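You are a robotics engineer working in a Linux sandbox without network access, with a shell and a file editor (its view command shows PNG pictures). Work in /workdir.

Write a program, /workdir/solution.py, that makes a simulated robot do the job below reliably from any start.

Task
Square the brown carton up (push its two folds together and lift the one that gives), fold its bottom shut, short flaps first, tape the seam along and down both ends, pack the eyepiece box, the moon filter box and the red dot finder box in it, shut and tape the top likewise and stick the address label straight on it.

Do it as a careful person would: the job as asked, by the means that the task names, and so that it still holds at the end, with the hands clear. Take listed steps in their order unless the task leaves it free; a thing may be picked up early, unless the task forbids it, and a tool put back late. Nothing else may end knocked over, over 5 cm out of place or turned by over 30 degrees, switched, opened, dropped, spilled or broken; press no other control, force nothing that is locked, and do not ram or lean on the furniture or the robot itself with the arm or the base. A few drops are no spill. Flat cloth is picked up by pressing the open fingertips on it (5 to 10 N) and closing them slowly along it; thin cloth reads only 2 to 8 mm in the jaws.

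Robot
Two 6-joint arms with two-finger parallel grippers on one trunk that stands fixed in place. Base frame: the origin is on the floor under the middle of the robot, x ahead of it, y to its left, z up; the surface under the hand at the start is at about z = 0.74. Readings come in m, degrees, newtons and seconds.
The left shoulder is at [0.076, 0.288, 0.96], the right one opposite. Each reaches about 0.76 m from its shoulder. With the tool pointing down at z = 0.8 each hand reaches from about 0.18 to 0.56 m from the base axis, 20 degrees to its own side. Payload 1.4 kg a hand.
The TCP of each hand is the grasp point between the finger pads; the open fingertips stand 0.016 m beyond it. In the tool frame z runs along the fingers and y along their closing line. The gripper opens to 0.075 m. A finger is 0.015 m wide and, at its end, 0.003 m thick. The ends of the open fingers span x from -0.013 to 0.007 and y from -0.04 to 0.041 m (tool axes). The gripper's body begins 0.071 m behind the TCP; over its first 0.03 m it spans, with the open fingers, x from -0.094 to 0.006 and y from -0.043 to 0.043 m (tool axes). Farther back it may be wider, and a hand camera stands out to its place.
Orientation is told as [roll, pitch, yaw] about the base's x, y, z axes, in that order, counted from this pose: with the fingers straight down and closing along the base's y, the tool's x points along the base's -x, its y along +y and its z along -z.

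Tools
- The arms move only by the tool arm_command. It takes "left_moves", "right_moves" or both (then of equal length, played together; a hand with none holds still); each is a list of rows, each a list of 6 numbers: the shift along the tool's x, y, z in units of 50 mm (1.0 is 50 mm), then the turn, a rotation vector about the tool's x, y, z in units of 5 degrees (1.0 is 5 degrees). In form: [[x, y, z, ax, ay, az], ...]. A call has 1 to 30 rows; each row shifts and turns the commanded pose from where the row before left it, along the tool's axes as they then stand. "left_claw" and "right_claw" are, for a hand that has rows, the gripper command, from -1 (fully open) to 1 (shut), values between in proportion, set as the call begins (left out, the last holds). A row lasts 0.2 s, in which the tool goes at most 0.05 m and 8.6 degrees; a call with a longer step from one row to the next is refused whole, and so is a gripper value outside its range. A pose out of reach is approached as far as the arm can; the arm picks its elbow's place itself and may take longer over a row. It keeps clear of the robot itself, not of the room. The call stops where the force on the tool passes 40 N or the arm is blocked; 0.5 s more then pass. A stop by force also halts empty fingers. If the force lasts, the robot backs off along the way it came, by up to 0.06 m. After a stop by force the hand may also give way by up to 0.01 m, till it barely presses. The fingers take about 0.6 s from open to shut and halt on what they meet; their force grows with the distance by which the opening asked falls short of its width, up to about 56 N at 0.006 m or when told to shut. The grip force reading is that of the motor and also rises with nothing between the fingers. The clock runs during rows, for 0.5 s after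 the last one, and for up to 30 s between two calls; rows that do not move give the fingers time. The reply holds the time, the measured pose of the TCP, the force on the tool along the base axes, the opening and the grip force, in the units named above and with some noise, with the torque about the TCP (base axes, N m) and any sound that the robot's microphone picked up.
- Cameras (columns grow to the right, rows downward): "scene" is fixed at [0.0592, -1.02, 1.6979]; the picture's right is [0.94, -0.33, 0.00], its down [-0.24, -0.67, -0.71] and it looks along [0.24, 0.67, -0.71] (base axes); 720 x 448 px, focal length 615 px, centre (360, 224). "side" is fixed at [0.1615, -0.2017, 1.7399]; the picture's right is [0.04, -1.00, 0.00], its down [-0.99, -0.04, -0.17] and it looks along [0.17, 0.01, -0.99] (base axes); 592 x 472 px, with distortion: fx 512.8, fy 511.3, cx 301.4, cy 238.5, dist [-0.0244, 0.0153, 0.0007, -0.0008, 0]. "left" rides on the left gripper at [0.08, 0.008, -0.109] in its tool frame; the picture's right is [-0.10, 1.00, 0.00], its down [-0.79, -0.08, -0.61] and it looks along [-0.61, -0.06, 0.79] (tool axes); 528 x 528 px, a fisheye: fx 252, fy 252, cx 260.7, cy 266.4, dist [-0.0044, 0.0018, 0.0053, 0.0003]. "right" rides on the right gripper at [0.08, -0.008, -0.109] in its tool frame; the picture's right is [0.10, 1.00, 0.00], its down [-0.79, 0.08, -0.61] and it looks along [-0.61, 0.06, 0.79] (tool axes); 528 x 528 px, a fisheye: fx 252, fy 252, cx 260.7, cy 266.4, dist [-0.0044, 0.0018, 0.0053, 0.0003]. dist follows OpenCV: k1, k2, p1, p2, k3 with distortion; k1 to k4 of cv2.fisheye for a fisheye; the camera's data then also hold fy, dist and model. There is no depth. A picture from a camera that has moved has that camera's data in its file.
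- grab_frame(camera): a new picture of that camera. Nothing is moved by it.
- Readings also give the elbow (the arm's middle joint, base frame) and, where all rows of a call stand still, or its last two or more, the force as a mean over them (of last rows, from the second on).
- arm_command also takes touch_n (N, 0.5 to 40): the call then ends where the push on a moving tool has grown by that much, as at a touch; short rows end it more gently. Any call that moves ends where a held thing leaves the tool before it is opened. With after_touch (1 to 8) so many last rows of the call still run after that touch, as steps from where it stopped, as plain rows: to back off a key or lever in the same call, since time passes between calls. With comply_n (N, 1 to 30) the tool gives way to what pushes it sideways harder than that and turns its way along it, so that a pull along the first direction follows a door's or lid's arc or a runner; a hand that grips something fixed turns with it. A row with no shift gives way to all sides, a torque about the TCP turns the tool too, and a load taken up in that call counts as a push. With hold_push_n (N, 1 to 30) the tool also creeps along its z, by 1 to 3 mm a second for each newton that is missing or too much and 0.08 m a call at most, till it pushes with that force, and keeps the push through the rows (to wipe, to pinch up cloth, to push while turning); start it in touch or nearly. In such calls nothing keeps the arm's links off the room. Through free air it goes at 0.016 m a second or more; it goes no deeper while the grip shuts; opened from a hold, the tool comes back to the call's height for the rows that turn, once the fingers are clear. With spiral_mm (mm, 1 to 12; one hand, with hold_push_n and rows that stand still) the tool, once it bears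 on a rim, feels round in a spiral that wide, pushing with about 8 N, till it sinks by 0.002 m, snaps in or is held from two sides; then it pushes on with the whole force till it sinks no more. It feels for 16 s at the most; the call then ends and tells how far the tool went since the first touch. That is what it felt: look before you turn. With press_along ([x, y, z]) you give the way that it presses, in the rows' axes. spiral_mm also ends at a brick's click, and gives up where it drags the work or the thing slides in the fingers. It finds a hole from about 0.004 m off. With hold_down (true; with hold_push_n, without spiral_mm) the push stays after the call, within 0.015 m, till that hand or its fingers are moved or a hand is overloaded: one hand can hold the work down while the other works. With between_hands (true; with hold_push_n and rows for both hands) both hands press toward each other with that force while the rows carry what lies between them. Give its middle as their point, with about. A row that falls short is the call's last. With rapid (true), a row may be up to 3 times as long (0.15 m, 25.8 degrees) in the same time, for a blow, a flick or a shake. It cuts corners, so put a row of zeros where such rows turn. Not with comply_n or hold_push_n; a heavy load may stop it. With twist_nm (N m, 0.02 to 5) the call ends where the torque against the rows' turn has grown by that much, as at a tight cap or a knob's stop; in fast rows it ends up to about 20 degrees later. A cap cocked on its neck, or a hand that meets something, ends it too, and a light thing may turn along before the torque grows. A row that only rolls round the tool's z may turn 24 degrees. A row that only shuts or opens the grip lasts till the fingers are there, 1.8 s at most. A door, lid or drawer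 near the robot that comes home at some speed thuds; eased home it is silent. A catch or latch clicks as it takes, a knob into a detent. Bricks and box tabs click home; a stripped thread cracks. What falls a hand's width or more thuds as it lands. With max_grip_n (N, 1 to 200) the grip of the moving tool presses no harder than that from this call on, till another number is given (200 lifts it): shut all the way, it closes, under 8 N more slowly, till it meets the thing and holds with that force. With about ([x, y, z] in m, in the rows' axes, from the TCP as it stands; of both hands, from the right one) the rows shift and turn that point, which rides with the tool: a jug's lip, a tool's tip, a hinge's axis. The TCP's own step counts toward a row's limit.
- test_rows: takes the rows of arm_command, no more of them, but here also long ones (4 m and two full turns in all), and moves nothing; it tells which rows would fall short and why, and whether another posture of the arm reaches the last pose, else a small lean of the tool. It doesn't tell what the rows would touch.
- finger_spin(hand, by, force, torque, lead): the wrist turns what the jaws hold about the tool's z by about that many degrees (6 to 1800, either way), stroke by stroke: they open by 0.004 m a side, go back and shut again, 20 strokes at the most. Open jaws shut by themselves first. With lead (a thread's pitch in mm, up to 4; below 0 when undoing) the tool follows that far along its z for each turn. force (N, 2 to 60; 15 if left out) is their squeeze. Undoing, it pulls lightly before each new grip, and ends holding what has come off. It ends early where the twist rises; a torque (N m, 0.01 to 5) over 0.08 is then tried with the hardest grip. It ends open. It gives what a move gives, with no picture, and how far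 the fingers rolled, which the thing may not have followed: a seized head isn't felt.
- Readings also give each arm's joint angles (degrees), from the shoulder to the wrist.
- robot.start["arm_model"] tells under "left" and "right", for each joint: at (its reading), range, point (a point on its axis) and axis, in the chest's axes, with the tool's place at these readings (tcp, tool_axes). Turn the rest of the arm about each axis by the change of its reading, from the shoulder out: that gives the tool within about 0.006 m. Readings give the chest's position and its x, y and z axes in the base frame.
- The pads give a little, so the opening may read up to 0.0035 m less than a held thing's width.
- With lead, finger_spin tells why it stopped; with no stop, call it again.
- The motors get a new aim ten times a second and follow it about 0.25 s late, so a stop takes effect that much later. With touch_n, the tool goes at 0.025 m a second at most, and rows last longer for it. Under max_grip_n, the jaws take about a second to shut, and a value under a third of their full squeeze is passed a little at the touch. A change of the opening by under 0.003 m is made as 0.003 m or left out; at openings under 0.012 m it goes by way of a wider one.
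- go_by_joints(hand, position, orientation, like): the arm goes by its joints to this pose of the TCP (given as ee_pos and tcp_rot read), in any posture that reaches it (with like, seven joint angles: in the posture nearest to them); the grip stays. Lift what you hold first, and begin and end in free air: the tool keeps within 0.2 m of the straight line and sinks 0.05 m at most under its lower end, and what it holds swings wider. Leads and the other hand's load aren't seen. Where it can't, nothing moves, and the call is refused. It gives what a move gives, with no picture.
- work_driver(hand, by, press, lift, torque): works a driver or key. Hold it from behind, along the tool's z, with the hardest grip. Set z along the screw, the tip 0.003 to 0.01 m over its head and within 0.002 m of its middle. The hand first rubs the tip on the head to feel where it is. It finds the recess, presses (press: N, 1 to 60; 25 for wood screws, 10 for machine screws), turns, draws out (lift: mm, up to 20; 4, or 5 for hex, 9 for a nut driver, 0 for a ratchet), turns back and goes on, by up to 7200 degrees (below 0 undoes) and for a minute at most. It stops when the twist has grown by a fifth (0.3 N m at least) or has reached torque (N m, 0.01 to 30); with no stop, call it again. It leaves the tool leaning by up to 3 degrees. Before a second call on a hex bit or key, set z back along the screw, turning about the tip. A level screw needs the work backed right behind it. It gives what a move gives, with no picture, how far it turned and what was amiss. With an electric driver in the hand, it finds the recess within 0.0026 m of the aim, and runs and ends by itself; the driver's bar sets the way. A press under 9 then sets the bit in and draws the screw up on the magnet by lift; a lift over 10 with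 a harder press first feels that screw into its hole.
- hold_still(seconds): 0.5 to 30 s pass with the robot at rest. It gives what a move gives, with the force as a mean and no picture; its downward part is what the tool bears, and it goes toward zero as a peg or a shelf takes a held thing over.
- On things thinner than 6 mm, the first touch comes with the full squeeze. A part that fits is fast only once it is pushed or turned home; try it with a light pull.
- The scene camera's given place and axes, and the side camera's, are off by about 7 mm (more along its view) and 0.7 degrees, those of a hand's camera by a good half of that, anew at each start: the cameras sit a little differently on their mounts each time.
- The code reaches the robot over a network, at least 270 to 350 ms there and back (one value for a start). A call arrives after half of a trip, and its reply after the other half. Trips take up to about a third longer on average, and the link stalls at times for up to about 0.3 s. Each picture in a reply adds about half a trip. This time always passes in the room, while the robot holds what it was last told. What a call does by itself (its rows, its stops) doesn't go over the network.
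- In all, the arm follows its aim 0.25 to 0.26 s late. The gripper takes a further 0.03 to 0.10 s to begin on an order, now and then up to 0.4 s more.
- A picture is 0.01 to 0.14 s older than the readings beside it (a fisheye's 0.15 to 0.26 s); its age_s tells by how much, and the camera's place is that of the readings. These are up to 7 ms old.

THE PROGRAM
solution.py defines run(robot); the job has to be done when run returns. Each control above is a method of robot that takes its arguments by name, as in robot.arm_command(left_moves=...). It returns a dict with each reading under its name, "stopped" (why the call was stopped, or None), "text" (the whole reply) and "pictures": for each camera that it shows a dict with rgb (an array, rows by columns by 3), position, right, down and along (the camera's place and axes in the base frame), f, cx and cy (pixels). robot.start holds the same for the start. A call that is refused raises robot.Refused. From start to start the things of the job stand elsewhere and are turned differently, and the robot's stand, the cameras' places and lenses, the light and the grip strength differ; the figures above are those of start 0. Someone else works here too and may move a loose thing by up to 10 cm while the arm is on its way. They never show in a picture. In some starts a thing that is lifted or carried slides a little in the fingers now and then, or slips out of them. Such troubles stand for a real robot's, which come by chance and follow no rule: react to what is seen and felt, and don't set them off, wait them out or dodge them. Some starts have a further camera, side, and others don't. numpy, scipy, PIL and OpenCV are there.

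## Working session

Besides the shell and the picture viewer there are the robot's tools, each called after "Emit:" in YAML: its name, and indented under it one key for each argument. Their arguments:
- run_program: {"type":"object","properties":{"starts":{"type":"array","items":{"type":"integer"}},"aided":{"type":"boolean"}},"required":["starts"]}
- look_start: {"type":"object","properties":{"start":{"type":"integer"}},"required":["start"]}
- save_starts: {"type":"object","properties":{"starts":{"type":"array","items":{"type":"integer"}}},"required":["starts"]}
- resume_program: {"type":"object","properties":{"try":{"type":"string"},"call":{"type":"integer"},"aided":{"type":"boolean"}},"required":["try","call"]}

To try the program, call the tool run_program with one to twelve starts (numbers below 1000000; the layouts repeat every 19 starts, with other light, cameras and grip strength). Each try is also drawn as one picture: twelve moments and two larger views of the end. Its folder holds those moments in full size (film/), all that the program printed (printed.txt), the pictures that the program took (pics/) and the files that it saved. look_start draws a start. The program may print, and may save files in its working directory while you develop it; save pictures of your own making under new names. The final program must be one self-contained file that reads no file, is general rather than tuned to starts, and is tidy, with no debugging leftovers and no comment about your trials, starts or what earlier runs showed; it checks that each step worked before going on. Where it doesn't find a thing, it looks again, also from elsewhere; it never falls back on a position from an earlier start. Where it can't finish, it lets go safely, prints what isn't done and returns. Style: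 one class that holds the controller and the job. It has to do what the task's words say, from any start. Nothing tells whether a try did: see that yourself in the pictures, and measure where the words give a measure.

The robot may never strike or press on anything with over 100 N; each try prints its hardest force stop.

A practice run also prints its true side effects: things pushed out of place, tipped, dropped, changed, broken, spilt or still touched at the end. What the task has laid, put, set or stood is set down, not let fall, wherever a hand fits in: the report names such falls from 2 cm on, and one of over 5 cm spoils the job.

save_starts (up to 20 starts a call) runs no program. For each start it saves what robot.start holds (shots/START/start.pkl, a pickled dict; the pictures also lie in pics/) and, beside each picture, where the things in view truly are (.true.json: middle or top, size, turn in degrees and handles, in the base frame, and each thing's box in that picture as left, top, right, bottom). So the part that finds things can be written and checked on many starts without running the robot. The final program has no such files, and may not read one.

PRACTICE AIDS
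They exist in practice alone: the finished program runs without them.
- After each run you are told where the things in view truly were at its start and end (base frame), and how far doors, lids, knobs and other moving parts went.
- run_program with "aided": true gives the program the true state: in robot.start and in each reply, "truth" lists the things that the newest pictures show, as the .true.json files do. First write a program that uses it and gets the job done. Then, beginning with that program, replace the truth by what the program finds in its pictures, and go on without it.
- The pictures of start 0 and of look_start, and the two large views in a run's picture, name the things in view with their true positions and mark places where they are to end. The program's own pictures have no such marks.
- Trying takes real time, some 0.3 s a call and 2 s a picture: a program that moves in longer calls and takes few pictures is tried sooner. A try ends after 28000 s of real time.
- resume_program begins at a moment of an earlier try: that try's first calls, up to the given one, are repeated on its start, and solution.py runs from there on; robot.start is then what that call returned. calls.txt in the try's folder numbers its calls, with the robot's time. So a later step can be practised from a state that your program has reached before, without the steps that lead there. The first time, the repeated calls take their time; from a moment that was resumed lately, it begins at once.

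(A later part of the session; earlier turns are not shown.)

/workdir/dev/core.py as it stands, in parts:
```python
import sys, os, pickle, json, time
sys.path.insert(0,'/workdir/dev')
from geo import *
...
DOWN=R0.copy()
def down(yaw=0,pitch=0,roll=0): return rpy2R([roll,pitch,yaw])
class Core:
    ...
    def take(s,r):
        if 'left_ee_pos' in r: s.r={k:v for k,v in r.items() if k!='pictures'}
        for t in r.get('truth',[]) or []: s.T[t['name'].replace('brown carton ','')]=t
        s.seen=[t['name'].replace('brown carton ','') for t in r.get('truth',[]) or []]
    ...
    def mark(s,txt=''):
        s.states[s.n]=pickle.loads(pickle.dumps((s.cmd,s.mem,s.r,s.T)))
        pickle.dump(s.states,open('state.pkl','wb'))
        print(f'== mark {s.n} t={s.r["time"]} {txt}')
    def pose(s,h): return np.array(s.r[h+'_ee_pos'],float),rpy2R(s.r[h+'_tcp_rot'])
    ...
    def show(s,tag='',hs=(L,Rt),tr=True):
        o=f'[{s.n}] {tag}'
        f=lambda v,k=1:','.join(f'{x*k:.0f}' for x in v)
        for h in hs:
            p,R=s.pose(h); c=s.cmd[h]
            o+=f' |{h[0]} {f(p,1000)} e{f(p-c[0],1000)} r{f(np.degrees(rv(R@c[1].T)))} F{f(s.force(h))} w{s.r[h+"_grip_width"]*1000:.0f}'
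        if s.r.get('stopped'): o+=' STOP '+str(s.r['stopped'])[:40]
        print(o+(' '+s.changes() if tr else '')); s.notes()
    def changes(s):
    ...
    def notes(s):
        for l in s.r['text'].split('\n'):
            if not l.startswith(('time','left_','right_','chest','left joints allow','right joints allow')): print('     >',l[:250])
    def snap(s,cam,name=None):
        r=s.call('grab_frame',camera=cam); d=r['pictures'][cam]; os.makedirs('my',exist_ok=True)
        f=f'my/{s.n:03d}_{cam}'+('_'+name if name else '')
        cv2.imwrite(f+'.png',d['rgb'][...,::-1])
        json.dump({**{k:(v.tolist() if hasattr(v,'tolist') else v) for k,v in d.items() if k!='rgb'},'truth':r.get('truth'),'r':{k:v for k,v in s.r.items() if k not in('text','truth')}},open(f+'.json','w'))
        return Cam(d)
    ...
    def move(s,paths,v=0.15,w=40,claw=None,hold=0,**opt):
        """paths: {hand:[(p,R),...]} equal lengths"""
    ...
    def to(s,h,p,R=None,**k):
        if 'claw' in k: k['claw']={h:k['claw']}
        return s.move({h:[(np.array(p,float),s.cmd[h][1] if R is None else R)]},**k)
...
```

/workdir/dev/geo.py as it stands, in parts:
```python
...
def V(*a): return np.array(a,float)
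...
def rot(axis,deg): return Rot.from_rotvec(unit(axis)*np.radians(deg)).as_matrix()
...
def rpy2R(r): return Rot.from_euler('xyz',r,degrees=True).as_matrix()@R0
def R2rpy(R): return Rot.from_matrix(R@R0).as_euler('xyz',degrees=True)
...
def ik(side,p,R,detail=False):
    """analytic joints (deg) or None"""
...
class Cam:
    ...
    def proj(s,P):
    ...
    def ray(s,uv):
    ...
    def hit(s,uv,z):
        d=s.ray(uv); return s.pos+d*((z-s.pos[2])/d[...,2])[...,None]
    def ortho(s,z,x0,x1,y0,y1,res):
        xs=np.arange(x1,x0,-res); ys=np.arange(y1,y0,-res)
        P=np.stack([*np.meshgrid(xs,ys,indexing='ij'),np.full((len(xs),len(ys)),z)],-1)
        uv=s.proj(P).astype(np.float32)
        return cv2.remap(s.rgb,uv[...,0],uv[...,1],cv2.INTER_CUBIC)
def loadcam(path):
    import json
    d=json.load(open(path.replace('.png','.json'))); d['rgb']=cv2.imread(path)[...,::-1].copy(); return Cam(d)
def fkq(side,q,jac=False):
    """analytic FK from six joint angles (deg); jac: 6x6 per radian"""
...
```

View /workdir/v/m.png

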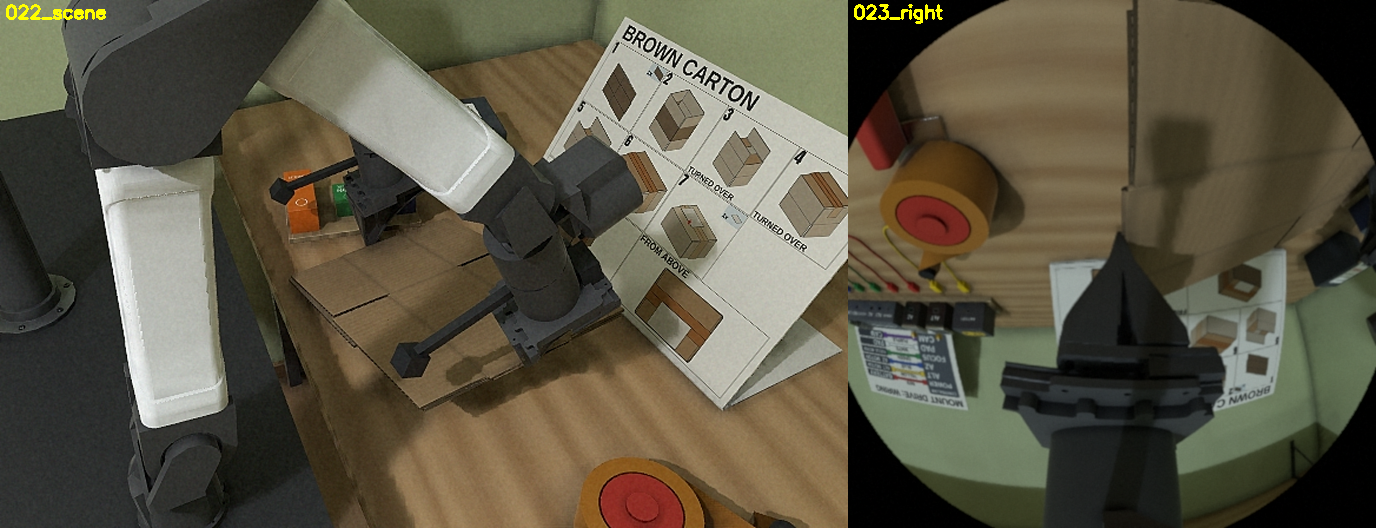

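```bash
cd /workdir; cat >> dev/geo.py <<'E'
KP=V(80,80,80,10,10,10)
def loaded(h,p,R,F,at=None,M=None):
    """pose to command so that the tool stands at (p,R) while it pushes with F at the point at"""
    q=ik(h,p,R)
    if q is None: raise RuntimeError(f'no ik {h} {p} {R2rpy(R)}')
    J=fkq(h,q,True)[2]; F=np.asarray(F,float); m=np.zeros(3) if at is None else np.cross(at-p,F)
    if M is not None: m=m+M
    return fkq(h,q+np.degrees(J.T@np.r_[F,m]/KP))
E
cat > solution.py <<'E'
import sys; sys.path.insert(0,'/workdir/dev')
from core import *
def run(robot):
    s=Core(robot); s.changes()
    def fr():
        t=s.T['brown carton']; c=V(*t['centre'][:2],0.74); yaw=t['yaw']
        ex=rot(Z,yaw)@X; return c-0.105*ex,c+0.255*ex,ex,rot(Z,yaw+90)
    def tcp(tip,R): return (tip-0.016*R[:,2],R)
    for rl,rr,hl,hr in ((15,15,.001,.001),(30,30,0.001,0.004),(40,40,0.001,0.001)):
        A,C,ex,Ry=fr()
        RL=Ry@rot(X,-rl)@rot(Y,-5)@DOWN; RR=Ry@rot(X,rr)@rot(Y,-5)@DOWN
        s.move({L:[tcp(A-0.018*ex+0.04*Z,RL)],Rt:[tcp(C+0.018*ex+0.04*Z,RR)]},claw={L:1,Rt:1})
        s.move({L:[tcp(A-0.018*ex-0.006*Z,RL)],Rt:[tcp(C+0.018*ex-0.006*Z,RR)]},v=0.08); s.show('down')
        dz={h:s.pose(h)[0][2]-s.cmd[h][0][2]-0.006 for h in (L,Rt)}
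        A=A+(dz[L]+hl)*Z; C=C+(dz[Rt]+hr)*Z
        s.move({L:[tcp(A-0.018*ex+0.004*Z,RL)],Rt:[tcp(C+0.018*ex+0.004*Z,RR)]})
        for F in (2,10,18,26):
            a=tcp(A,RL); c=tcp(C,RR)
            s.move({L:[loaded(L,*a,F*ex,A)],Rt:[loaded(Rt,*c,-F*ex,C)]},v=0.05,w=12,hold=2); s.show(f'F{F} W={s.T["left wall"]["now"]}'); 
            if s.T['left wall']['now']>10: s.mark(); s.snap('scene'); return
        s.snap(L); s.snap(Rt)
        s.move({L:[tcp(A-0.018*ex+0.006*Z,RL)],Rt:[tcp(C+0.018*ex+0.006*Z,RR)]},v=0.06)
E
python3 dev/dry.py 2
```

```text
dry ok, t= 47.4
```

Emit:
run_program:
  starts: [2]
  aided: true

```text
start 2: the program ran to its end; ended at 51 s after 30 calls; force stops 1, the hardest at 40 N; side effects: none; picture: runs/008_start2/film.png
truly, at the start (base frame, m): brown carton middle [0.363, -0.044, 0.742], turned -88.0 degrees; eyepiece box middle [0.427, 0.162, 0.771], turned 168.0 degrees; brown carton inside top [0.318, -0.045, 0.818], turned -88.0 degrees; moon filter box middle [0.358, 0.176, 0.761], turned 168.0 degrees; red dot finder box middle [0.29, 0.19, 0.769], turned 168.0 degrees; address label middle [0.543, 0.246, 0.815], turned -101.0 degrees; brown carton left wall middle [0.362, -0.014, 0.748], turned to 2.0 degrees (shut 90.0, open 0.0); brown carton left bottom flap middle [0.277, -0.016, 0.748], turned to 0.0 degrees (shut 90.0, open 0.0); brown carton front bottom flap middle [0.274, -0.047, 0.742], turned to 0.0 degrees (shut 90.0, open 0.0); goods board middle [0.358, 0.176, 0.744], turned 168.0 degrees; brown carton back wall middle [0.367, -0.194, 0.751], turned to 178.0 degrees (shut 90.0, open 0.0); brown carton back bottom flap middle [0.278, -0.196, 0.751], turned to 0.0 degrees (shut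 90.0, open 0.0); brown carton left top flap middle [0.447, -0.011, 0.748], turned to 0.0 degrees (shut 90.0, open 0.0); brown carton front top flap middle [0.452, -0.041, 0.742], turned to 0.0 degrees (shut 90.0, open 0.0); brown carton right wall middle [0.368, -0.224, 0.744], turned to 2.0 degrees (shut 90.0, open 0.0); brown carton right bottom flap middle [0.283, -0.226, 0.744], turned to -0.0 degrees (shut 90.0, open 0.0)
truly, at the end (base frame, m): brown carton middle [0.354, 0.003, 0.742], turned -93.0 degrees; eyepiece box middle [0.425, 0.179, 0.771], turned 161.0 degrees; brown carton inside top [0.31, 0.005, 0.818], turned -93.0 degrees; moon filter box middle [0.359, 0.177, 0.761], turned 169.0 degrees; red dot finder box middle [0.29, 0.19, 0.769], turned 169.0 degrees; address label middle [0.543, 0.246, 0.815], turned -101.0 degrees; goods board middle [0.359, 0.177, 0.744], turned 169.0 degrees; brown carton left wall middle [0.356, 0.033, 0.748], turned to 2.0 degrees (shut 90.0, open 0.0); brown carton left bottom flap middle [0.271, 0.037, 0.748], turned to 0.0 degrees (shut 90.0, open 0.0); brown carton right wall middle [0.344, -0.177, 0.744], turned to 2.0 degrees (shut 90.0, open 0.0); brown carton left top flap middle [0.441, 0.028, 0.748], turned to 0.0 degrees (shut 90.0, open 0.0); brown carton right top flap middle [0.429, -0.182, 0.744], turned to 0.1 degrees (shut 90.0, open 0.0); red tape gun middle [0.39, -0.432, 0.769], turned -9.0 degrees; brown carton front bottom flap middle [0.266, 0.008, 0.742], turned to 0.0 degrees (shut 90.0, open 0.0); brown carton back wall middle [0.346, -0.147, 0.751], turned to 178.0 degrees (shut 90.0, open 0.0); brown carton front top flap middle [0.443, -0.002, 0.742], turned to 0.2 degrees (shut 90.0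, open 0.0)
truly, parts that move: brown carton left wall turns from 90 (shut) to 0 (open) degrees: 2 at the start, 2 to 2 on the way, 2 at the end; brown carton left bottom flap turns from 90 (shut) to 0 (open) degrees: 0 at the start, 0 to 0 on the way, 0 at the end; brown carton front bottom flap turns from 90 (shut) to 0 (open) degrees: 0 at the start, 0 to 0 on the way, 0 at the end; brown carton back wall turns from 90 (shut) to 0 (open) degrees: 178 at the start, 178 to 178 on the way, 178 at the end; brown carton back bottom flap turns from 90 (shut) to 0 (open) degrees: 0 at the start, 0 to 0 on the way, 0 at the end; brown carton left top flap turns from 90 (shut) to 0 (open) degrees: 0 at the start, 0 to 0 on the way, 0 at the end; brown carton front top flap turns from 90 (shut) to 0 (open) degrees: 0 at the start, 0 to 0.2 on the way, 0.2 at the end; brown carton right wall turns from 90 (shut) to 0 (open) degrees: 2 at the start, 2 to 2 on the way, 2 at the end
1, the hardest at 40 N
     > stopped in row 3 (right hand): the force on the tool passed its limit at 40 N (the readings are from after the stop); the commanded pose is now the measured one
[4] F2 W=2.0 |l 362,71,760 e1,17,5 r3,0,1 F-1,5,6 w0 |r 374,-314,755 e6,-20,4 r-3,-1,-0 F-0,-6,7 w0 
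     > stops so far: 1, the hardest at 40 N
[5] F10 W=2.0 |l 364,52,762 e-10,41,-14 r9,2,2 F-2,10,4 w0 |r 372,-301,756 e14,-40,-4 r-10,-3,-0 F1,-10,5 w0 
     > stops so far: 1, the hardest at 40 N
[6] F18 W=2.0 |l 365,50,763 e-15,79,-41 r19,4,5 F-1,16,3 w0 |r 371,-298,756 e24,-70,-15 r-17,-6,0 F-0,-16,4 w0 
     > stops so far: 1, the hardest at 40 N
[7] F26 W=2.0 |l 366,48,764 e-14,113,-72 r28,6,9 F-3,24,4 w0 |r 370,-296,756 e34,-97,-30 r-25,-9,1 F1,-24,4 w0 
     > stops so far: 1, the hardest at 40 N
[12] down |l 361,78,766 e9,-10,18 r-3,-3,-0 F-2,-0,8 w0 |r 365,-328,755 e5,-4,7 r-1,-1,0 F0,1,4 w0 C=356,-43,742,-89,0 G=390,-428,770,-6,3
     > stops so far: 1, the hardest at 40 N
[14] F2 W=2.0 |l 354,63,774 e-0,1,2 r-0,-0,-0 F-0,1,0 w0 |r 354,-304,757 e-3,-7,-5 r-1,1,0 F1,-1,-1 w0 C=356,-41,742,-89,0 eyepi=424,165,771,166,0 G=389,-429,769,-6,0
     > stops so far: 1, the hardest at 40 N
[15] F10 W=2.0 |l 357,35,789 e-3,4,-4 r1,0,0 F-0,1,0 w0 |r 347,-274,770 e2,-7,-5 r-1,-0,0 F1,-0,-0 w0 C=357,-16,742,-90,0
     > stops so far: 1, the hardest at 40 N
[16] F18 W=2.0 |l 358,6,809 e-3,5,-7 r1,1,1 F-0,0,-0 w0 |r 338,-246,786 e4,-7,-4 r-2,-1,0 F0,-1,0 w0 
     > stops so far: 1, the hardest at 40 N
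[17] F26 W=2.0 |l 356,-20,833 e-3,4,-9 r1,1,0 F1,0,-1 w0 |r 328,-221,804 e4,-7,-4 r-2,-1,0 F0,-1,0 w0 
     > stops so far: 1, the hardest at 40 N
[22] down |l 357,100,782 e1,-17,35 r-7,-1,-2 F-6,4,19 w0 |r 360,-300,754 e4,-1,8 r-0,-1,0 F-1,2,5 w0 eyepi=425,170,777,163,10 G=390,-428,772,-8,7
     > stops so far: 1, the hardest at 40 N
[24] F2 W=2.0 |l 353,94,785 e-3,1,-2 r-0,0,-0 F-1,0,0 w0 |r 354,-283,755 e1,-9,-4 r-2,0,0 F1,-2,0 w0 eyepi=425,177,771,160,0
     > stops so far: 1, the hardest at 40 N
[25] F10 W=2.0 |l 353,74,798 e-2,4,-5 r1,0,0 F-1,0,-0 w0 |r 346,-257,768 e3,-9,-4 r-2,-1,0 F-0,-0,-0 w0 C=354,3,742,-93,0 eyepi=425,179,771,161,0
     > stops so far: 1, the hardest at 40 N
[26] F18 W=2.0 |l 349,51,815 e-3,2,-7 r1,1,0 F-0,0,-1 w0 |r 336,-230,786 e1,-6,-3 r-2,-1,0 F-1,-0,1 w0 
     > stops so far: 1, the hardest at 40 N
[27] F26 W=2.0 |l 344,34,833 e-3,4,-8 r1,1,0 F-1,0,-0 w0 |r 329,-210,804 e2,-6,-3 r-2,-1,0 F-0,-0,1 w0 
     > stops so far: 1, the hardest at 40 N
```

```bash
cd /workdir; sed -i "s/'left joints allow','right joints allow'/'left joints allow','right joints allow','stops so far'/" dev/core.py; head -8 runs/008_start2/printed.txt | cut -c1-200
cat > solution.py <<'E'
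import sys; sys.path.insert(0,'/workdir/dev')
from core import *
def run(robot):
    s=Core(robot); s.changes()
    s.to(L,[0.33,0.33,0.95],down(0,-10))
    for yaw,cl in ((0,-1),(90,-1),(90,1),(-90,1)):
        s.to(Rt,[0.40,-0.22,0.92],down(yaw,0),claw=cl,hold=2,v=.25); s.snap('scene')
    for p,R in (([0.47,-0.43,0.86],down(0,0)),([0.52,-0.43,0.85],down(0,-10)),([0.44,-0.40,0.84],down(-70,0)),([0.47,-0.50,0.85],down(70,0,-10))):
        s.to(Rt,p,R,claw=-1,hold=2); s.snap(Rt)
    s.to(Rt,[0.30,-0.10,0.95],down(0,0)); s.snap('scene'); s.snap('side')
E
python3 dev/dry.py 2
```

```text
[2] down |l 362,85,761 e0,0,0 r0,0,0 F0,1,2 w0 |r 374,-319,757 e0,0,0 r0,0,0 F-0,-0,0 w0 STOP stopped in row 3 (right hand): the force 
     > stops so far: 1, the hardest at 40 N
     > stopped in row 3 (right hand): the force on the tool passed its limit at 40 N (the readings are from after the stop); the commanded pose is now the measured one
[4] F2 W=2.0 |l 362,71,760 e1,17,5 r3,0,1 F-1,5,6 w0 |r 374,-314,755 e6,-20,4 r-3,-1,-0 F-0,-6,7 w0 
     > stops so far: 1, the hardest at 40 N
[5] F10 W=2.0 |l 364,52,762 e-10,41,-14 r9,2,2 F-2,10,4 w0 |r 372,-301,756 e14,-40,-4 r-10,-3,-0 F1,-10,5 w0 
     > stops so far: 1, the hardest at 40 N
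[6] F18 W=2.0 |l 365,50,763 e-15,79,-41 r19,4,5 F-1,16,3 w0 |r 371,-298,756 e24,-70,-15 r-17,-6,0 F-0,-16,4 w0 
dry ok, t= 31.7
```

Emit:
run_program:
  starts: [2]

```text
start 2: the program ran to its end; ended at 37 s after 20 calls; force stops 0; side effects: none; picture: runs/009_start2/film.png
truly, at the start (base frame, m): brown carton middle [0.363, -0.044, 0.742], turned -88.0 degrees; eyepiece box middle [0.427, 0.162, 0.771], turned 168.0 degrees; brown carton inside top [0.318, -0.045, 0.818], turned -88.0 degrees; moon filter box middle [0.358, 0.176, 0.761], turned 168.0 degrees; red dot finder box middle [0.29, 0.19, 0.769], turned 168.0 degrees; address label middle [0.543, 0.246, 0.815], turned -101.0 degrees; brown carton left wall middle [0.362, -0.014, 0.748], turned to 2.0 degrees (shut 90.0, open 0.0); brown carton left bottom flap middle [0.277, -0.016, 0.748], turned to 0.0 degrees (shut 90.0, open 0.0); brown carton front bottom flap middle [0.274, -0.047, 0.742], turned to 0.0 degrees (shut 90.0, open 0.0); goods board middle [0.358, 0.176, 0.744], turned 168.0 degrees; brown carton back wall middle [0.367, -0.194, 0.751], turned to 178.0 degrees (shut 90.0, open 0.0); brown carton back bottom flap middle [0.278, -0.196, 0.751], turned to 0.0 degrees (shut 90.0, open 0.0); brown carton left top flap middle [0.447, -0.011, 0.748], turned to 0.0 degrees (shut 90.0, open 0.0); brown carton front top flap middle [0.452, -0.041, 0.742], turned to 0.0 degrees (shut 90.0, open 0.0); brown carton right wall middle [0.368, -0.224, 0.744], turned to 2.0 degrees (shut 90.0, open 0.0); brown carton right bottom flap middle [0.283, -0.226, 0.744], turned to -0.0 degrees (shut 90.0, open 0.0)
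truly, at the end (base frame, m): brown carton middle [0.363, -0.044, 0.742], turned -88.0 degrees; eyepiece box middle [0.427, 0.162, 0.771], turned 168.0 degrees; brown carton inside top [0.318, -0.045, 0.818], turned -88.0 degrees; moon filter box middle [0.358, 0.176, 0.761], turned 168.0 degrees; red dot finder box middle [0.29, 0.19, 0.769], turned 168.0 degrees; address label middle [0.543, 0.246, 0.815], turned -101.0 degrees; brown carton front bottom flap middle [0.274, -0.047, 0.742], turned to 0.0 degrees (shut 90.0, open 0.0); brown carton left bottom flap middle [0.277, -0.016, 0.748], turned to 0.0 degrees (shut 90.0, open 0.0); brown carton back bottom flap middle [0.278, -0.196, 0.751], turned to 0.0 degrees (shut 90.0, open 0.0); brown carton left wall middle [0.362, -0.014, 0.748], turned to 2.0 degrees (shut 90.0, open 0.0); brown carton back wall middle [0.367, -0.194, 0.751], turned to 178.0 degrees (shut 90.0, open 0.0); brown carton right bottom flap middle [0.283, -0.226, 0.744], turned to -0.0 degrees (shut 90.0, open 0.0); brown carton right wall middle [0.368, -0.224, 0.744], turned to 2.0 degrees (shut 90.0, open 0.0); goods board middle [0.358, 0.176, 0.744], turned 168.0 degrees; brown carton front top flap middle [0.452, -0.041, 0.742], turned to 0.0 degrees (shut 90.0, open 0.0); brown carton left top flap middle [0.447, -0.011, 0.748], turned to 0.0 degrees (shut 90.0, open 0.0)
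truly, parts that move: brown carton left wall turns from 90 (shut) to 0 (open) degrees: 2 at the start, 2 to 2 on the way, 2 at the end; brown carton left bottom flap turns from 90 (shut) to 0 (open) degrees: 0 at the start, 0 to 0 on the way, 0 at the end; brown carton front bottom flap turns from 90 (shut) to 0 (open) degrees: 0 at the start, 0 to 0 on the way, 0 at the end; brown carton back wall turns from 90 (shut) to 0 (open) degrees: 178 at the start, 178 to 178 on the way, 178 at the end; brown carton back bottom flap turns from 90 (shut) to 0 (open) degrees: 0 at the start, 0 to 0 on the way, 0 at the end; brown carton left top flap turns from 90 (shut) to 0 (open) degrees: 0 at the start, 0 to 0 on the way, 0 at the end; brown carton front top flap turns from 90 (shut) to 0 (open) degrees: 0 at the start, 0 to 0 on the way, 0 at the end; brown carton right wall turns from 90 (shut) to 0 (open) degrees: 2 at the start, 2 to 2 on the way, 2 at the end
```

```bash
cd /workdir; cat > /tmp/t.py <<'E'
import sys,glob,json; sys.path.insert(0,'/workdir/dev')
from geo import *
ims=[]
for f in sorted(glob.glob('/workdir/runs/009*/my/*scene.png'))[:4]:
    c=loadcam(f); r=json.load(open(f.replace('.png','.json')))['r']; p=np.array(r['right_ee_pos']); R=rpy2R(r['right_tcp_rot'])
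    u0=c.proj(p+V(0,0,0.1)).astype(int); S=3; x0=max(0,u0[0]-130); y0=max(0,u0[1]-140)
    im=cv2.resize((255*(c.rgb[y0:y0+260,x0:x0+260]/255.)**0.55).astype(np.uint8),None,fx=S,fy=S,interpolation=cv2.INTER_CUBIC)
    P=lambda q:tuple(((c.proj(p+R@np.array(q))-[x0,y0]+.5)*S).astype(int).tolist())
    for a,b in (((0,0,.016),(0,0,-.071)),((0.006,0,-.071),(-.094,0,-.071)),((0,-.043,-.071),(0,.043,-.071)),((-.044,0,-.071),(-.044,0,-.1663)),((0,0,-.109),(.08,0,-.109))): cv2.line(im,P(a),P(b),(255,255,0),1)
    ims.append(np.pad(im,((0,780-im.shape[0]),(0,780-im.shape[1]),(0,0))))
cv2.imwrite('/workdir/v/a.png',np.vstack([np.hstack(ims[:2]),np.hstack(ims[2:])])[...,::-1])
E
python3 /tmp/t.py
```

```text
(no output)
```

View /workdir/v/a.png

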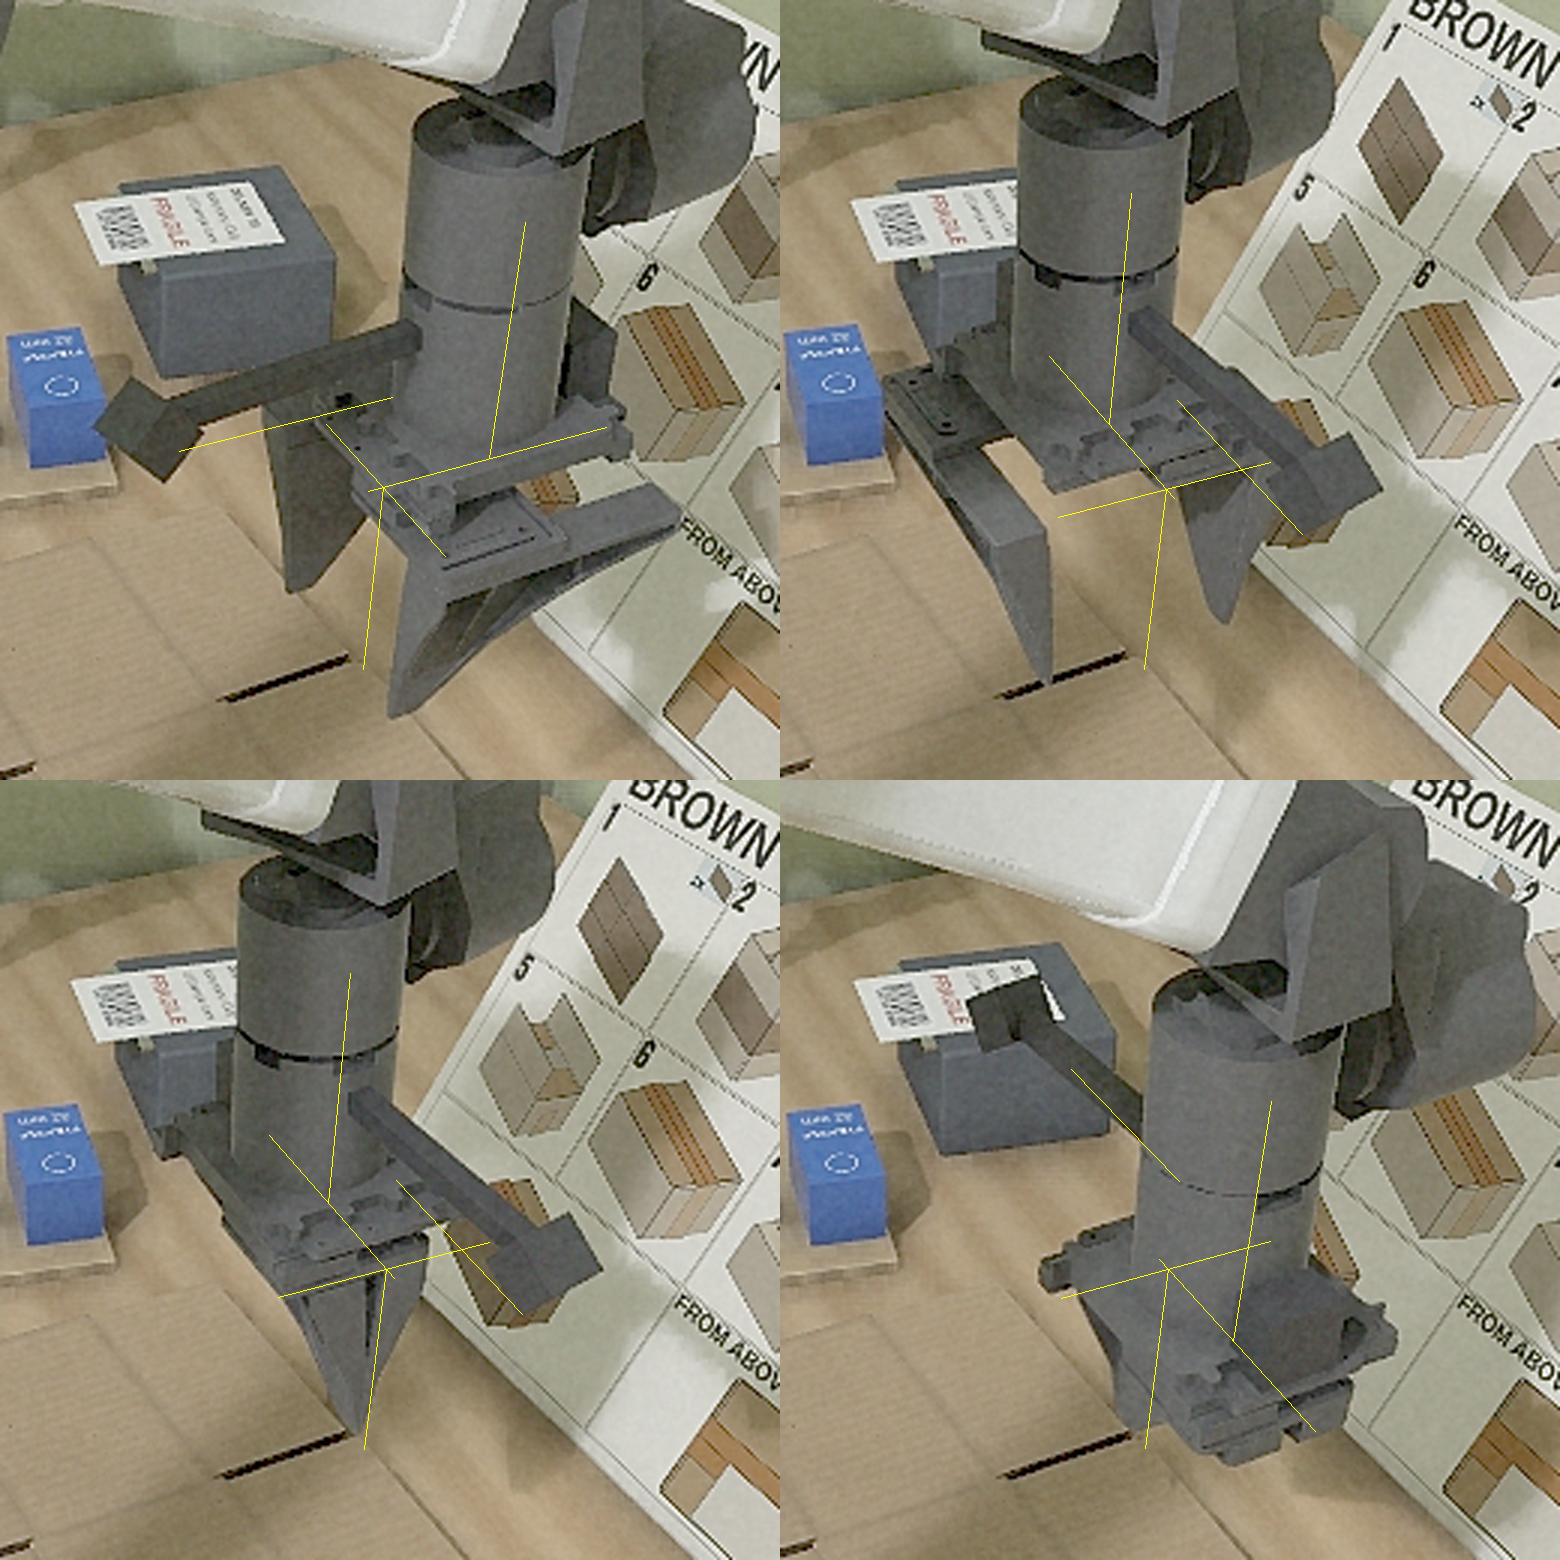

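```bash
cd /workdir; cat > /tmp/t.py <<'E'
import sys,glob,json; sys.path.insert(0,'/workdir/dev')
from geo import *
ims=[]
for f in sorted(glob.glob('/workdir/runs/009*/my/*right.png')):
    c=loadcam(f); im=c.rgb[0:330,100:430]
    ims.append(cv2.resize((255*(im/255.)**0.75).astype(np.uint8),None,fx=2.2,fy=2.2,interpolation=cv2.INTER_CUBIC))
cv2.imwrite('/workdir/v/a.png',np.vstack([np.hstack(ims[:2]),np.hstack(ims[2:])])[...,::-1])
E
python3 /tmp/t.py
```

```text
(no output)
```

View /workdir/v/a.png

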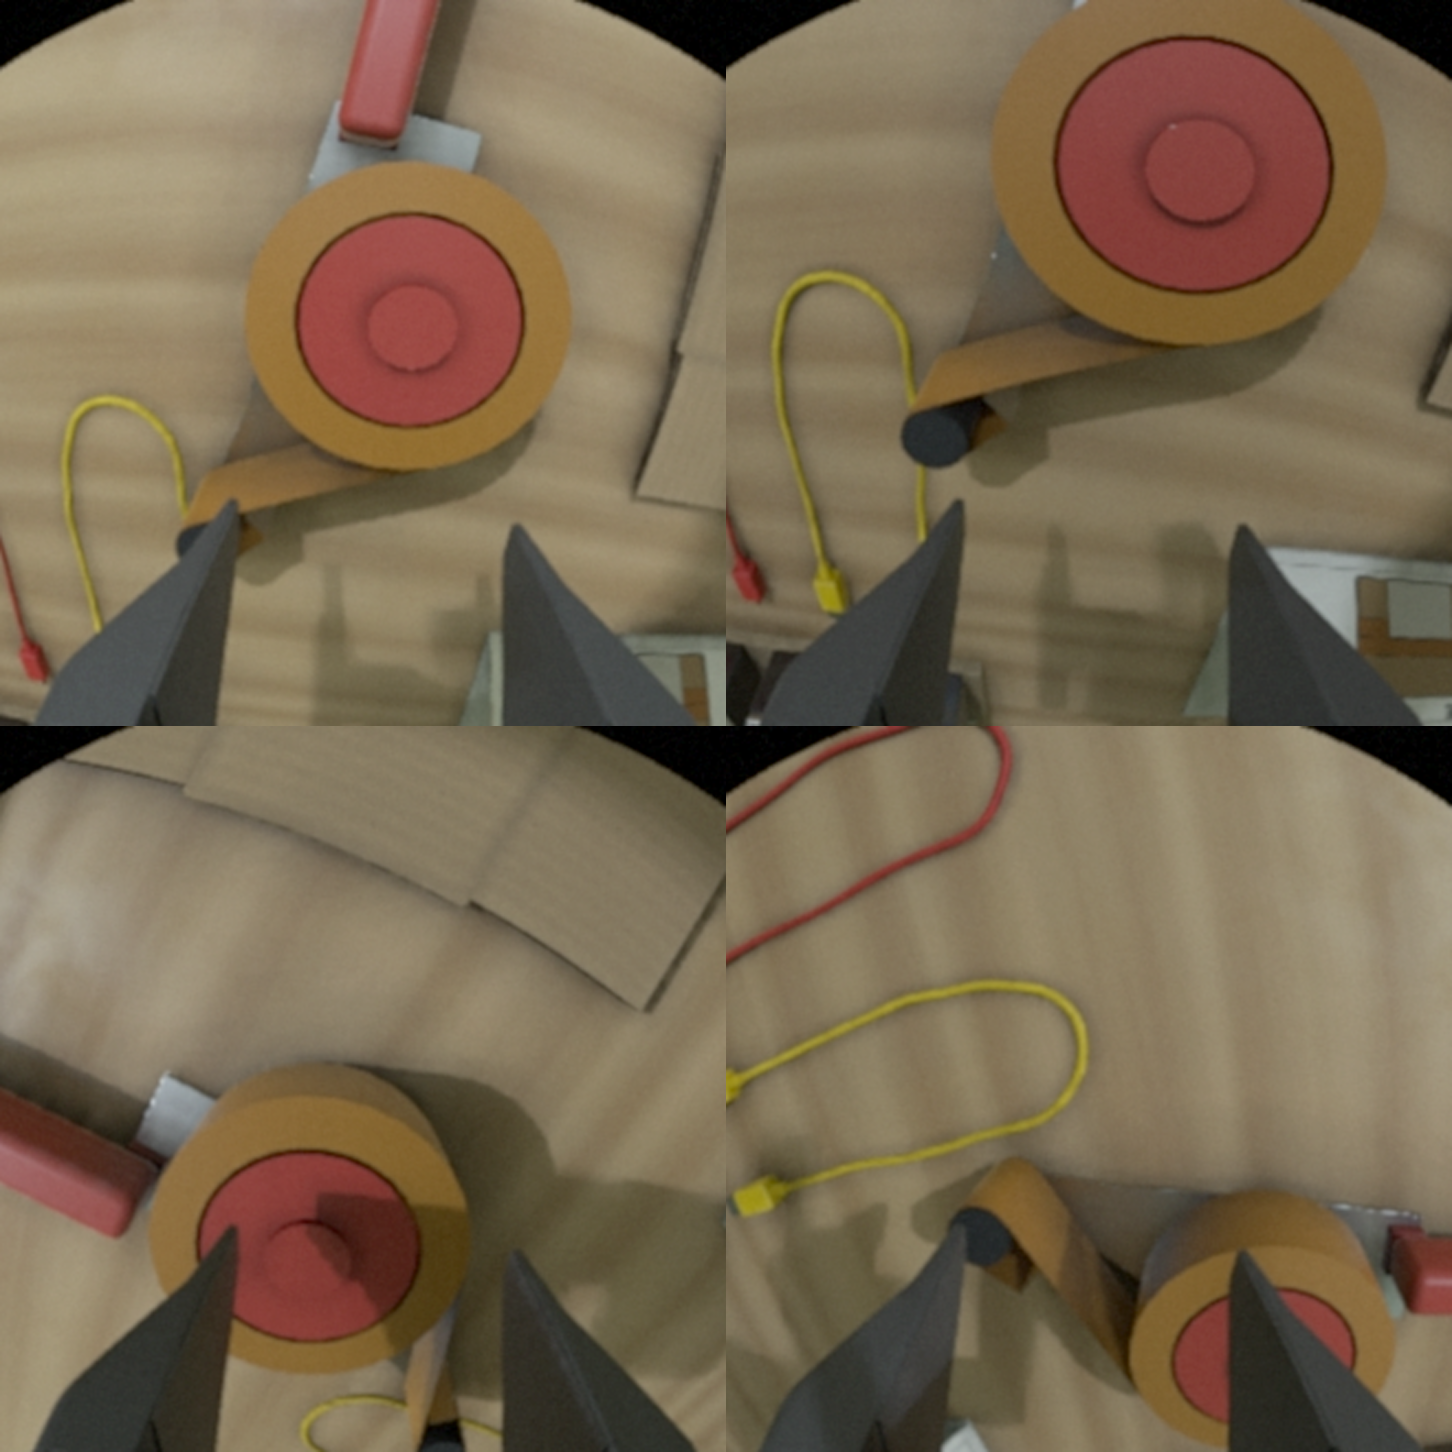

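```bash
cd /workdir; cat > /tmp/t.py <<'E'
import sys,glob,json; sys.path.insert(0,'/workdir/dev')
from geo import *
ims=[]
for f,z in (('shots/4/pics/000_scene.png',0.794),('shots/4/pics/000_scene.png',0.742),('runs/003_start4/pics/022_right.png',0.794),('shots/4/pics/000_side.png',0.794)):
    c=loadcam('/workdir/'+f); res=0.0005
    im=c.ortho(z,0.28,0.64,-0.53,-0.35,res); im=(255*(im/255.)**0.8).astype(np.uint8)
    for x in np.arange(-0.16,0.18,0.02):
        r=int(round((0.64-0.46-x)/res)); cv2.line(im,(0,r),(360,r),(0,255,255) if abs(x)<1e-6 else (200,200,200),1) if round(x*100)%4==0 else None; cv2.putText(im,f'{x*1000:.0f}',(0,r),0,0.4,(255,255,255))
    for y in np.arange(-0.08,0.09,0.04):
        r=int(round((-0.35+0.439-y)/res)); cv2.line(im,(r,0),(r,720),(0,255,255) if abs(y)<1e-6 else (200,200,200),1); cv2.putText(im,f'{y*1000:.0f}',(r,715),0,0.4,(255,255,255))
    ims.append(im[:720,:360])
cv2.imwrite('/workdir/v/a.png',np.hstack(ims)[...,::-1])
E
python3 /tmp/t.py
```

```text
(no output)
```

View /workdir/v/a.png

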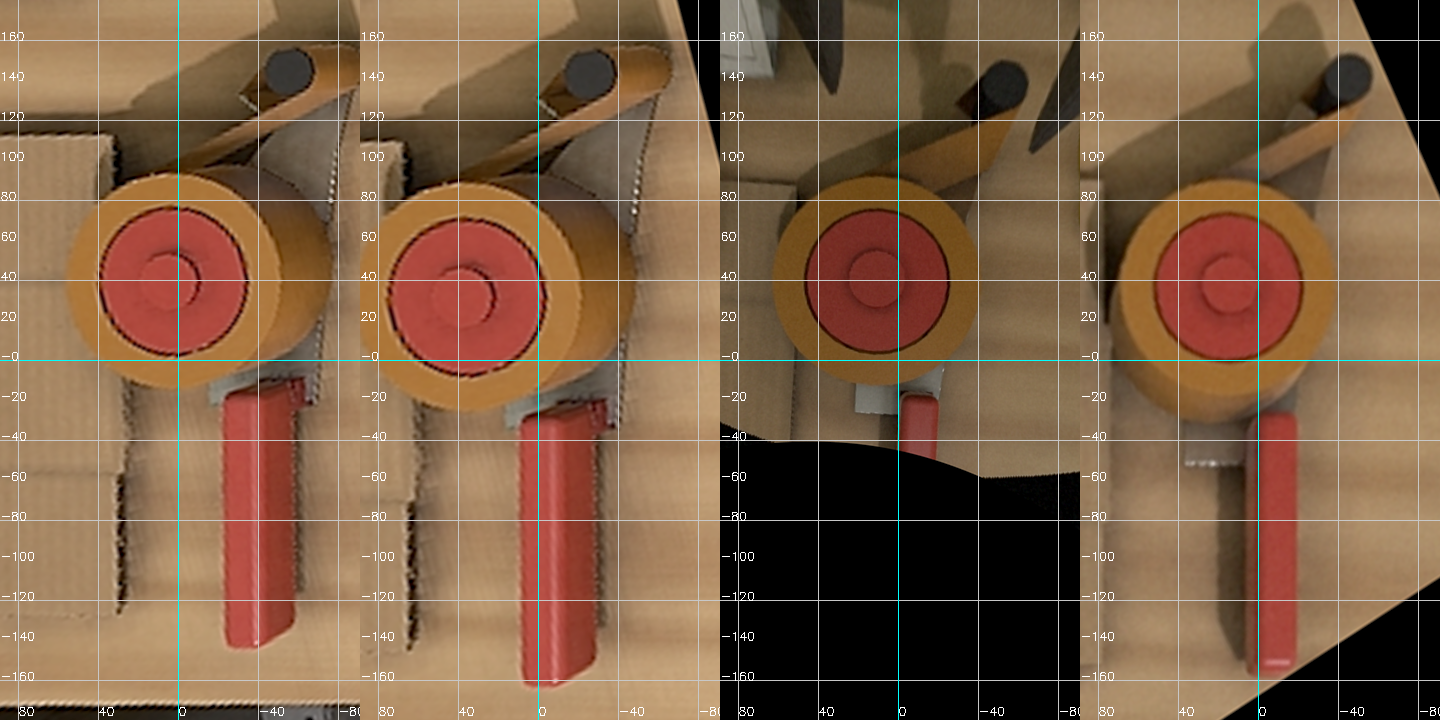

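```bash
cd /workdir
cat > /tmp/t.py <<'E'
import sys,glob,json; sys.path.insert(0,'/workdir/dev')
from geo import *
np.set_printoptions(precision=3,suppress=True)
def tri(obs):
    A=np.zeros((3,3));b=np.zeros(3)
    for n,cam,uv in obs:
        c=loadcam(f'/workdir/shots/{n}/pics/000_{cam}.png'); d=c.ray(np.array(uv,float)); M=np.eye(3)-np.outer(d,d); A+=M; b+=M@c.pos
    return np.linalg.solve(A,b)
print('plate front right top',tri([(4,'scene',(167,299)),(5,'scene',(217,308)),(12,'scene',(212,405)),(7,'scene',(79,315)),(15,'scene',(277,373))]))
print('plate rear right top',tri([(4,'scene',(40,281)),(5,'scene',(76,296)),(12,'scene',(6,396)),(15,'scene',(29,402))]))
print('plate front right bottom',tri([(4,'scene',(176,329)),(5,'scene',(222,331)),(7,'scene',(87,329))]))
print('card top right',tri([(4,'scene',(595,284)),(8,'scene',(720,150))]))
c=loadcam('/workdir/shots/4/pics/000_scene.png')
print('card foot',c.hit(np.array([[464,364.],[497,190]]),0.742),'back',c.hit(np.array([580,388.]),0.742))
for z in (0.98,1.0,1.02,1.04): print(z,c.hit(np.array([[595,284.],[590,115]]),z).round(3).tolist())
T={}
for f in glob.glob('/workdir/shots/5/pics/*.true.json'):
    for t in json.load(open(f))['things']: T[t['name']]=t
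print(T['label feeder'],T['address label'])
E
python3 /tmp/t.py
```

```text
plate front right top [ 0.169 -0.424  0.85 ]
plate rear right top [-0.094 -0.416  0.826]
plate front right bottom [ 0.16  -0.428  0.786]
card top right [ 0.799 -0.348  0.993]
card foot [[ 0.648 -0.352  0.742]
 [ 0.657  0.124  0.742]] back [ 0.839 -0.349  0.742]
0.98 [[0.803, -0.338, 0.98], [0.799, 0.099, 0.98]]
1.0 [[0.797, -0.358, 1.0], [0.794, 0.067, 1.0]]
1.02 [[0.792, -0.377, 1.02], [0.788, 0.034, 1.02]]
1.04 [[0.787, -0.396, 1.04], [0.783, 0.002, 1.04]]
{'name': 'label feeder', 'centre': [0.616, 0.123, 0.777], 'size': [0.12, 0.118, 0.075], 'yaw': -75.0, 'tilt': 0, 'foot_top_z': [0.74, 0.815], 'box': [227, 296, 310, 370]} {'name': 'address label', 'centre': [0.59, 0.117, 0.815], 'size': [0.076, 0.114, 0.0], 'yaw': -75.0, 'tilt': 0, 'foot_top_z': [0.814, 0.816], 'box': [230, 317, 295, 362]}
```

```bash
cd /workdir
cat > solution.py <<'E'
import sys; sys.path.insert(0,'/workdir/dev')
from core import *
def run(robot):
    s=Core(robot); s.changes()
    t=s.T['brown carton']; c=V(*t['centre'][:2],0.74); yaw=t['yaw']
    ex=rot(Z,yaw)@X; ey=np.cross(Z,ex); Ry=rot(Z,yaw+90); A=c-0.105*ex; C=c+0.255*ex; B=c+0.105*ex
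    def tcp(tip,R): return (tip-0.016*R[:,2],R)
    RL=Ry@rot(X,-30)@DOWN; RR=Ry@rot(X,25)@DOWN
    s.move({L:[tcp(A-0.018*ex+0.09*Z,RL)],Rt:[tcp(C+0.018*ex+0.09*Z,RR)]},claw={L:1,Rt:1})
    s.move({L:[tcp(A-0.018*ex+0.025*Z,RL)],Rt:[tcp(C+0.018*ex+0.025*Z,RR)]})
    s.move({L:[tcp(A-0.018*ex-0.008*Z,RL)],Rt:[tcp(C+0.018*ex-0.008*Z,RR)]},v=0.035); s.show('down')
    dz={h:s.pose(h)[0][2]-s.cmd[h][0][2]-0.008 for h in (L,Rt)}; s.mem.update(dz=dz,A=A,C=C,ex=ex,Ry=Ry)
    A=A+dz[L]*Z; C=C+dz[Rt]*Z
    s.move({L:[tcp(A-0.018*ex+0.004*Z,RL)],Rt:[tcp(C+0.018*ex+0.006*Z,RR)]}); s.show('up')
    s.move({L:[tcp(A+0.004*ex+0.002*Z,RL)],Rt:[tcp(C-0.004*ex+0.005*Z,RR)]},v=0.03); s.show('touch'); s.snap(L); s.snap(Rt); s.mark()
    A=s.pose(L)[0]+0.016*RL[:,2]; C=s.pose(Rt)[0]+0.016*RR[:,2]
    for F,r in ((6,25),(14,25),(22,25),(22,20),(22,16),(22,12),(22,8),(22,4),(22,0)):
        RR=Ry@rot(X,r)@DOWN
        s.move({L:[loaded(L,*tcp(A,RL),F*ex-2*Z,A)],Rt:[loaded(Rt,*tcp(C,RR),-F*ex+0.5*Z,C)]},v=0.05,w=12,hold=1); s.show(f'F{F} r{r} W={s.T["left wall"]["now"]}'); 
        if s.T['left wall']['now']>10: break
    s.mark(); s.snap(L); s.snap(Rt)
E
python3 dev/dry.py 18
```

```text
 38, in <module>
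    with contextlib.redirect_stdout(buf): runpy.run_path('/workdir/solution.py')['run'](f)
                                          ~~~~~~~~~~~~~~~~~~~~~~~~~~~~~~~~~~~~~~~~~~~~~^^^
  File "/workdir/solution.py", line 9, in run
    s.move({L:[tcp(A-0.018*ex+0.09*Z,RL)],Rt:[tcp(C+0.018*ex+0.09*Z,RR)]},claw={L:1,Rt:1})
    ~~~~~~^^^^^^^^^^^^^^^^^^^^^^^^^^^^^^^^^^^^^^^^^^^^^^^^^^^^^^^^^^^^^^^^^^^^^^^^^^^^^^^^
  File "/workdir/dev/core.py", line 84, in move
    if min(m)<0: i=int(np.argmin(m)); raise RuntimeError(f'unreachable {h} row {i}/{N} {seq[h][i][0]} {R2rpy(seq[h][i][1])} q={ik(h,*seq[h][i])}')
                                      ^^^^^^^^^^^^^^^^^^^^^^^^^^^^^^^^^^^^^^^^^^^^^^^^^^^^^^^^^^^^^^^^^^^^^^^^^^^^^^^^^^^^^^^^^^^^^^^^^^^^^^^^^^^^
RuntimeError: unreachable right row 10/11 [ 0.451 -0.39   0.845] [25.  0. 26.] q=[-16.245  61.07   47.656  88.68   71.769 -45.059]
```

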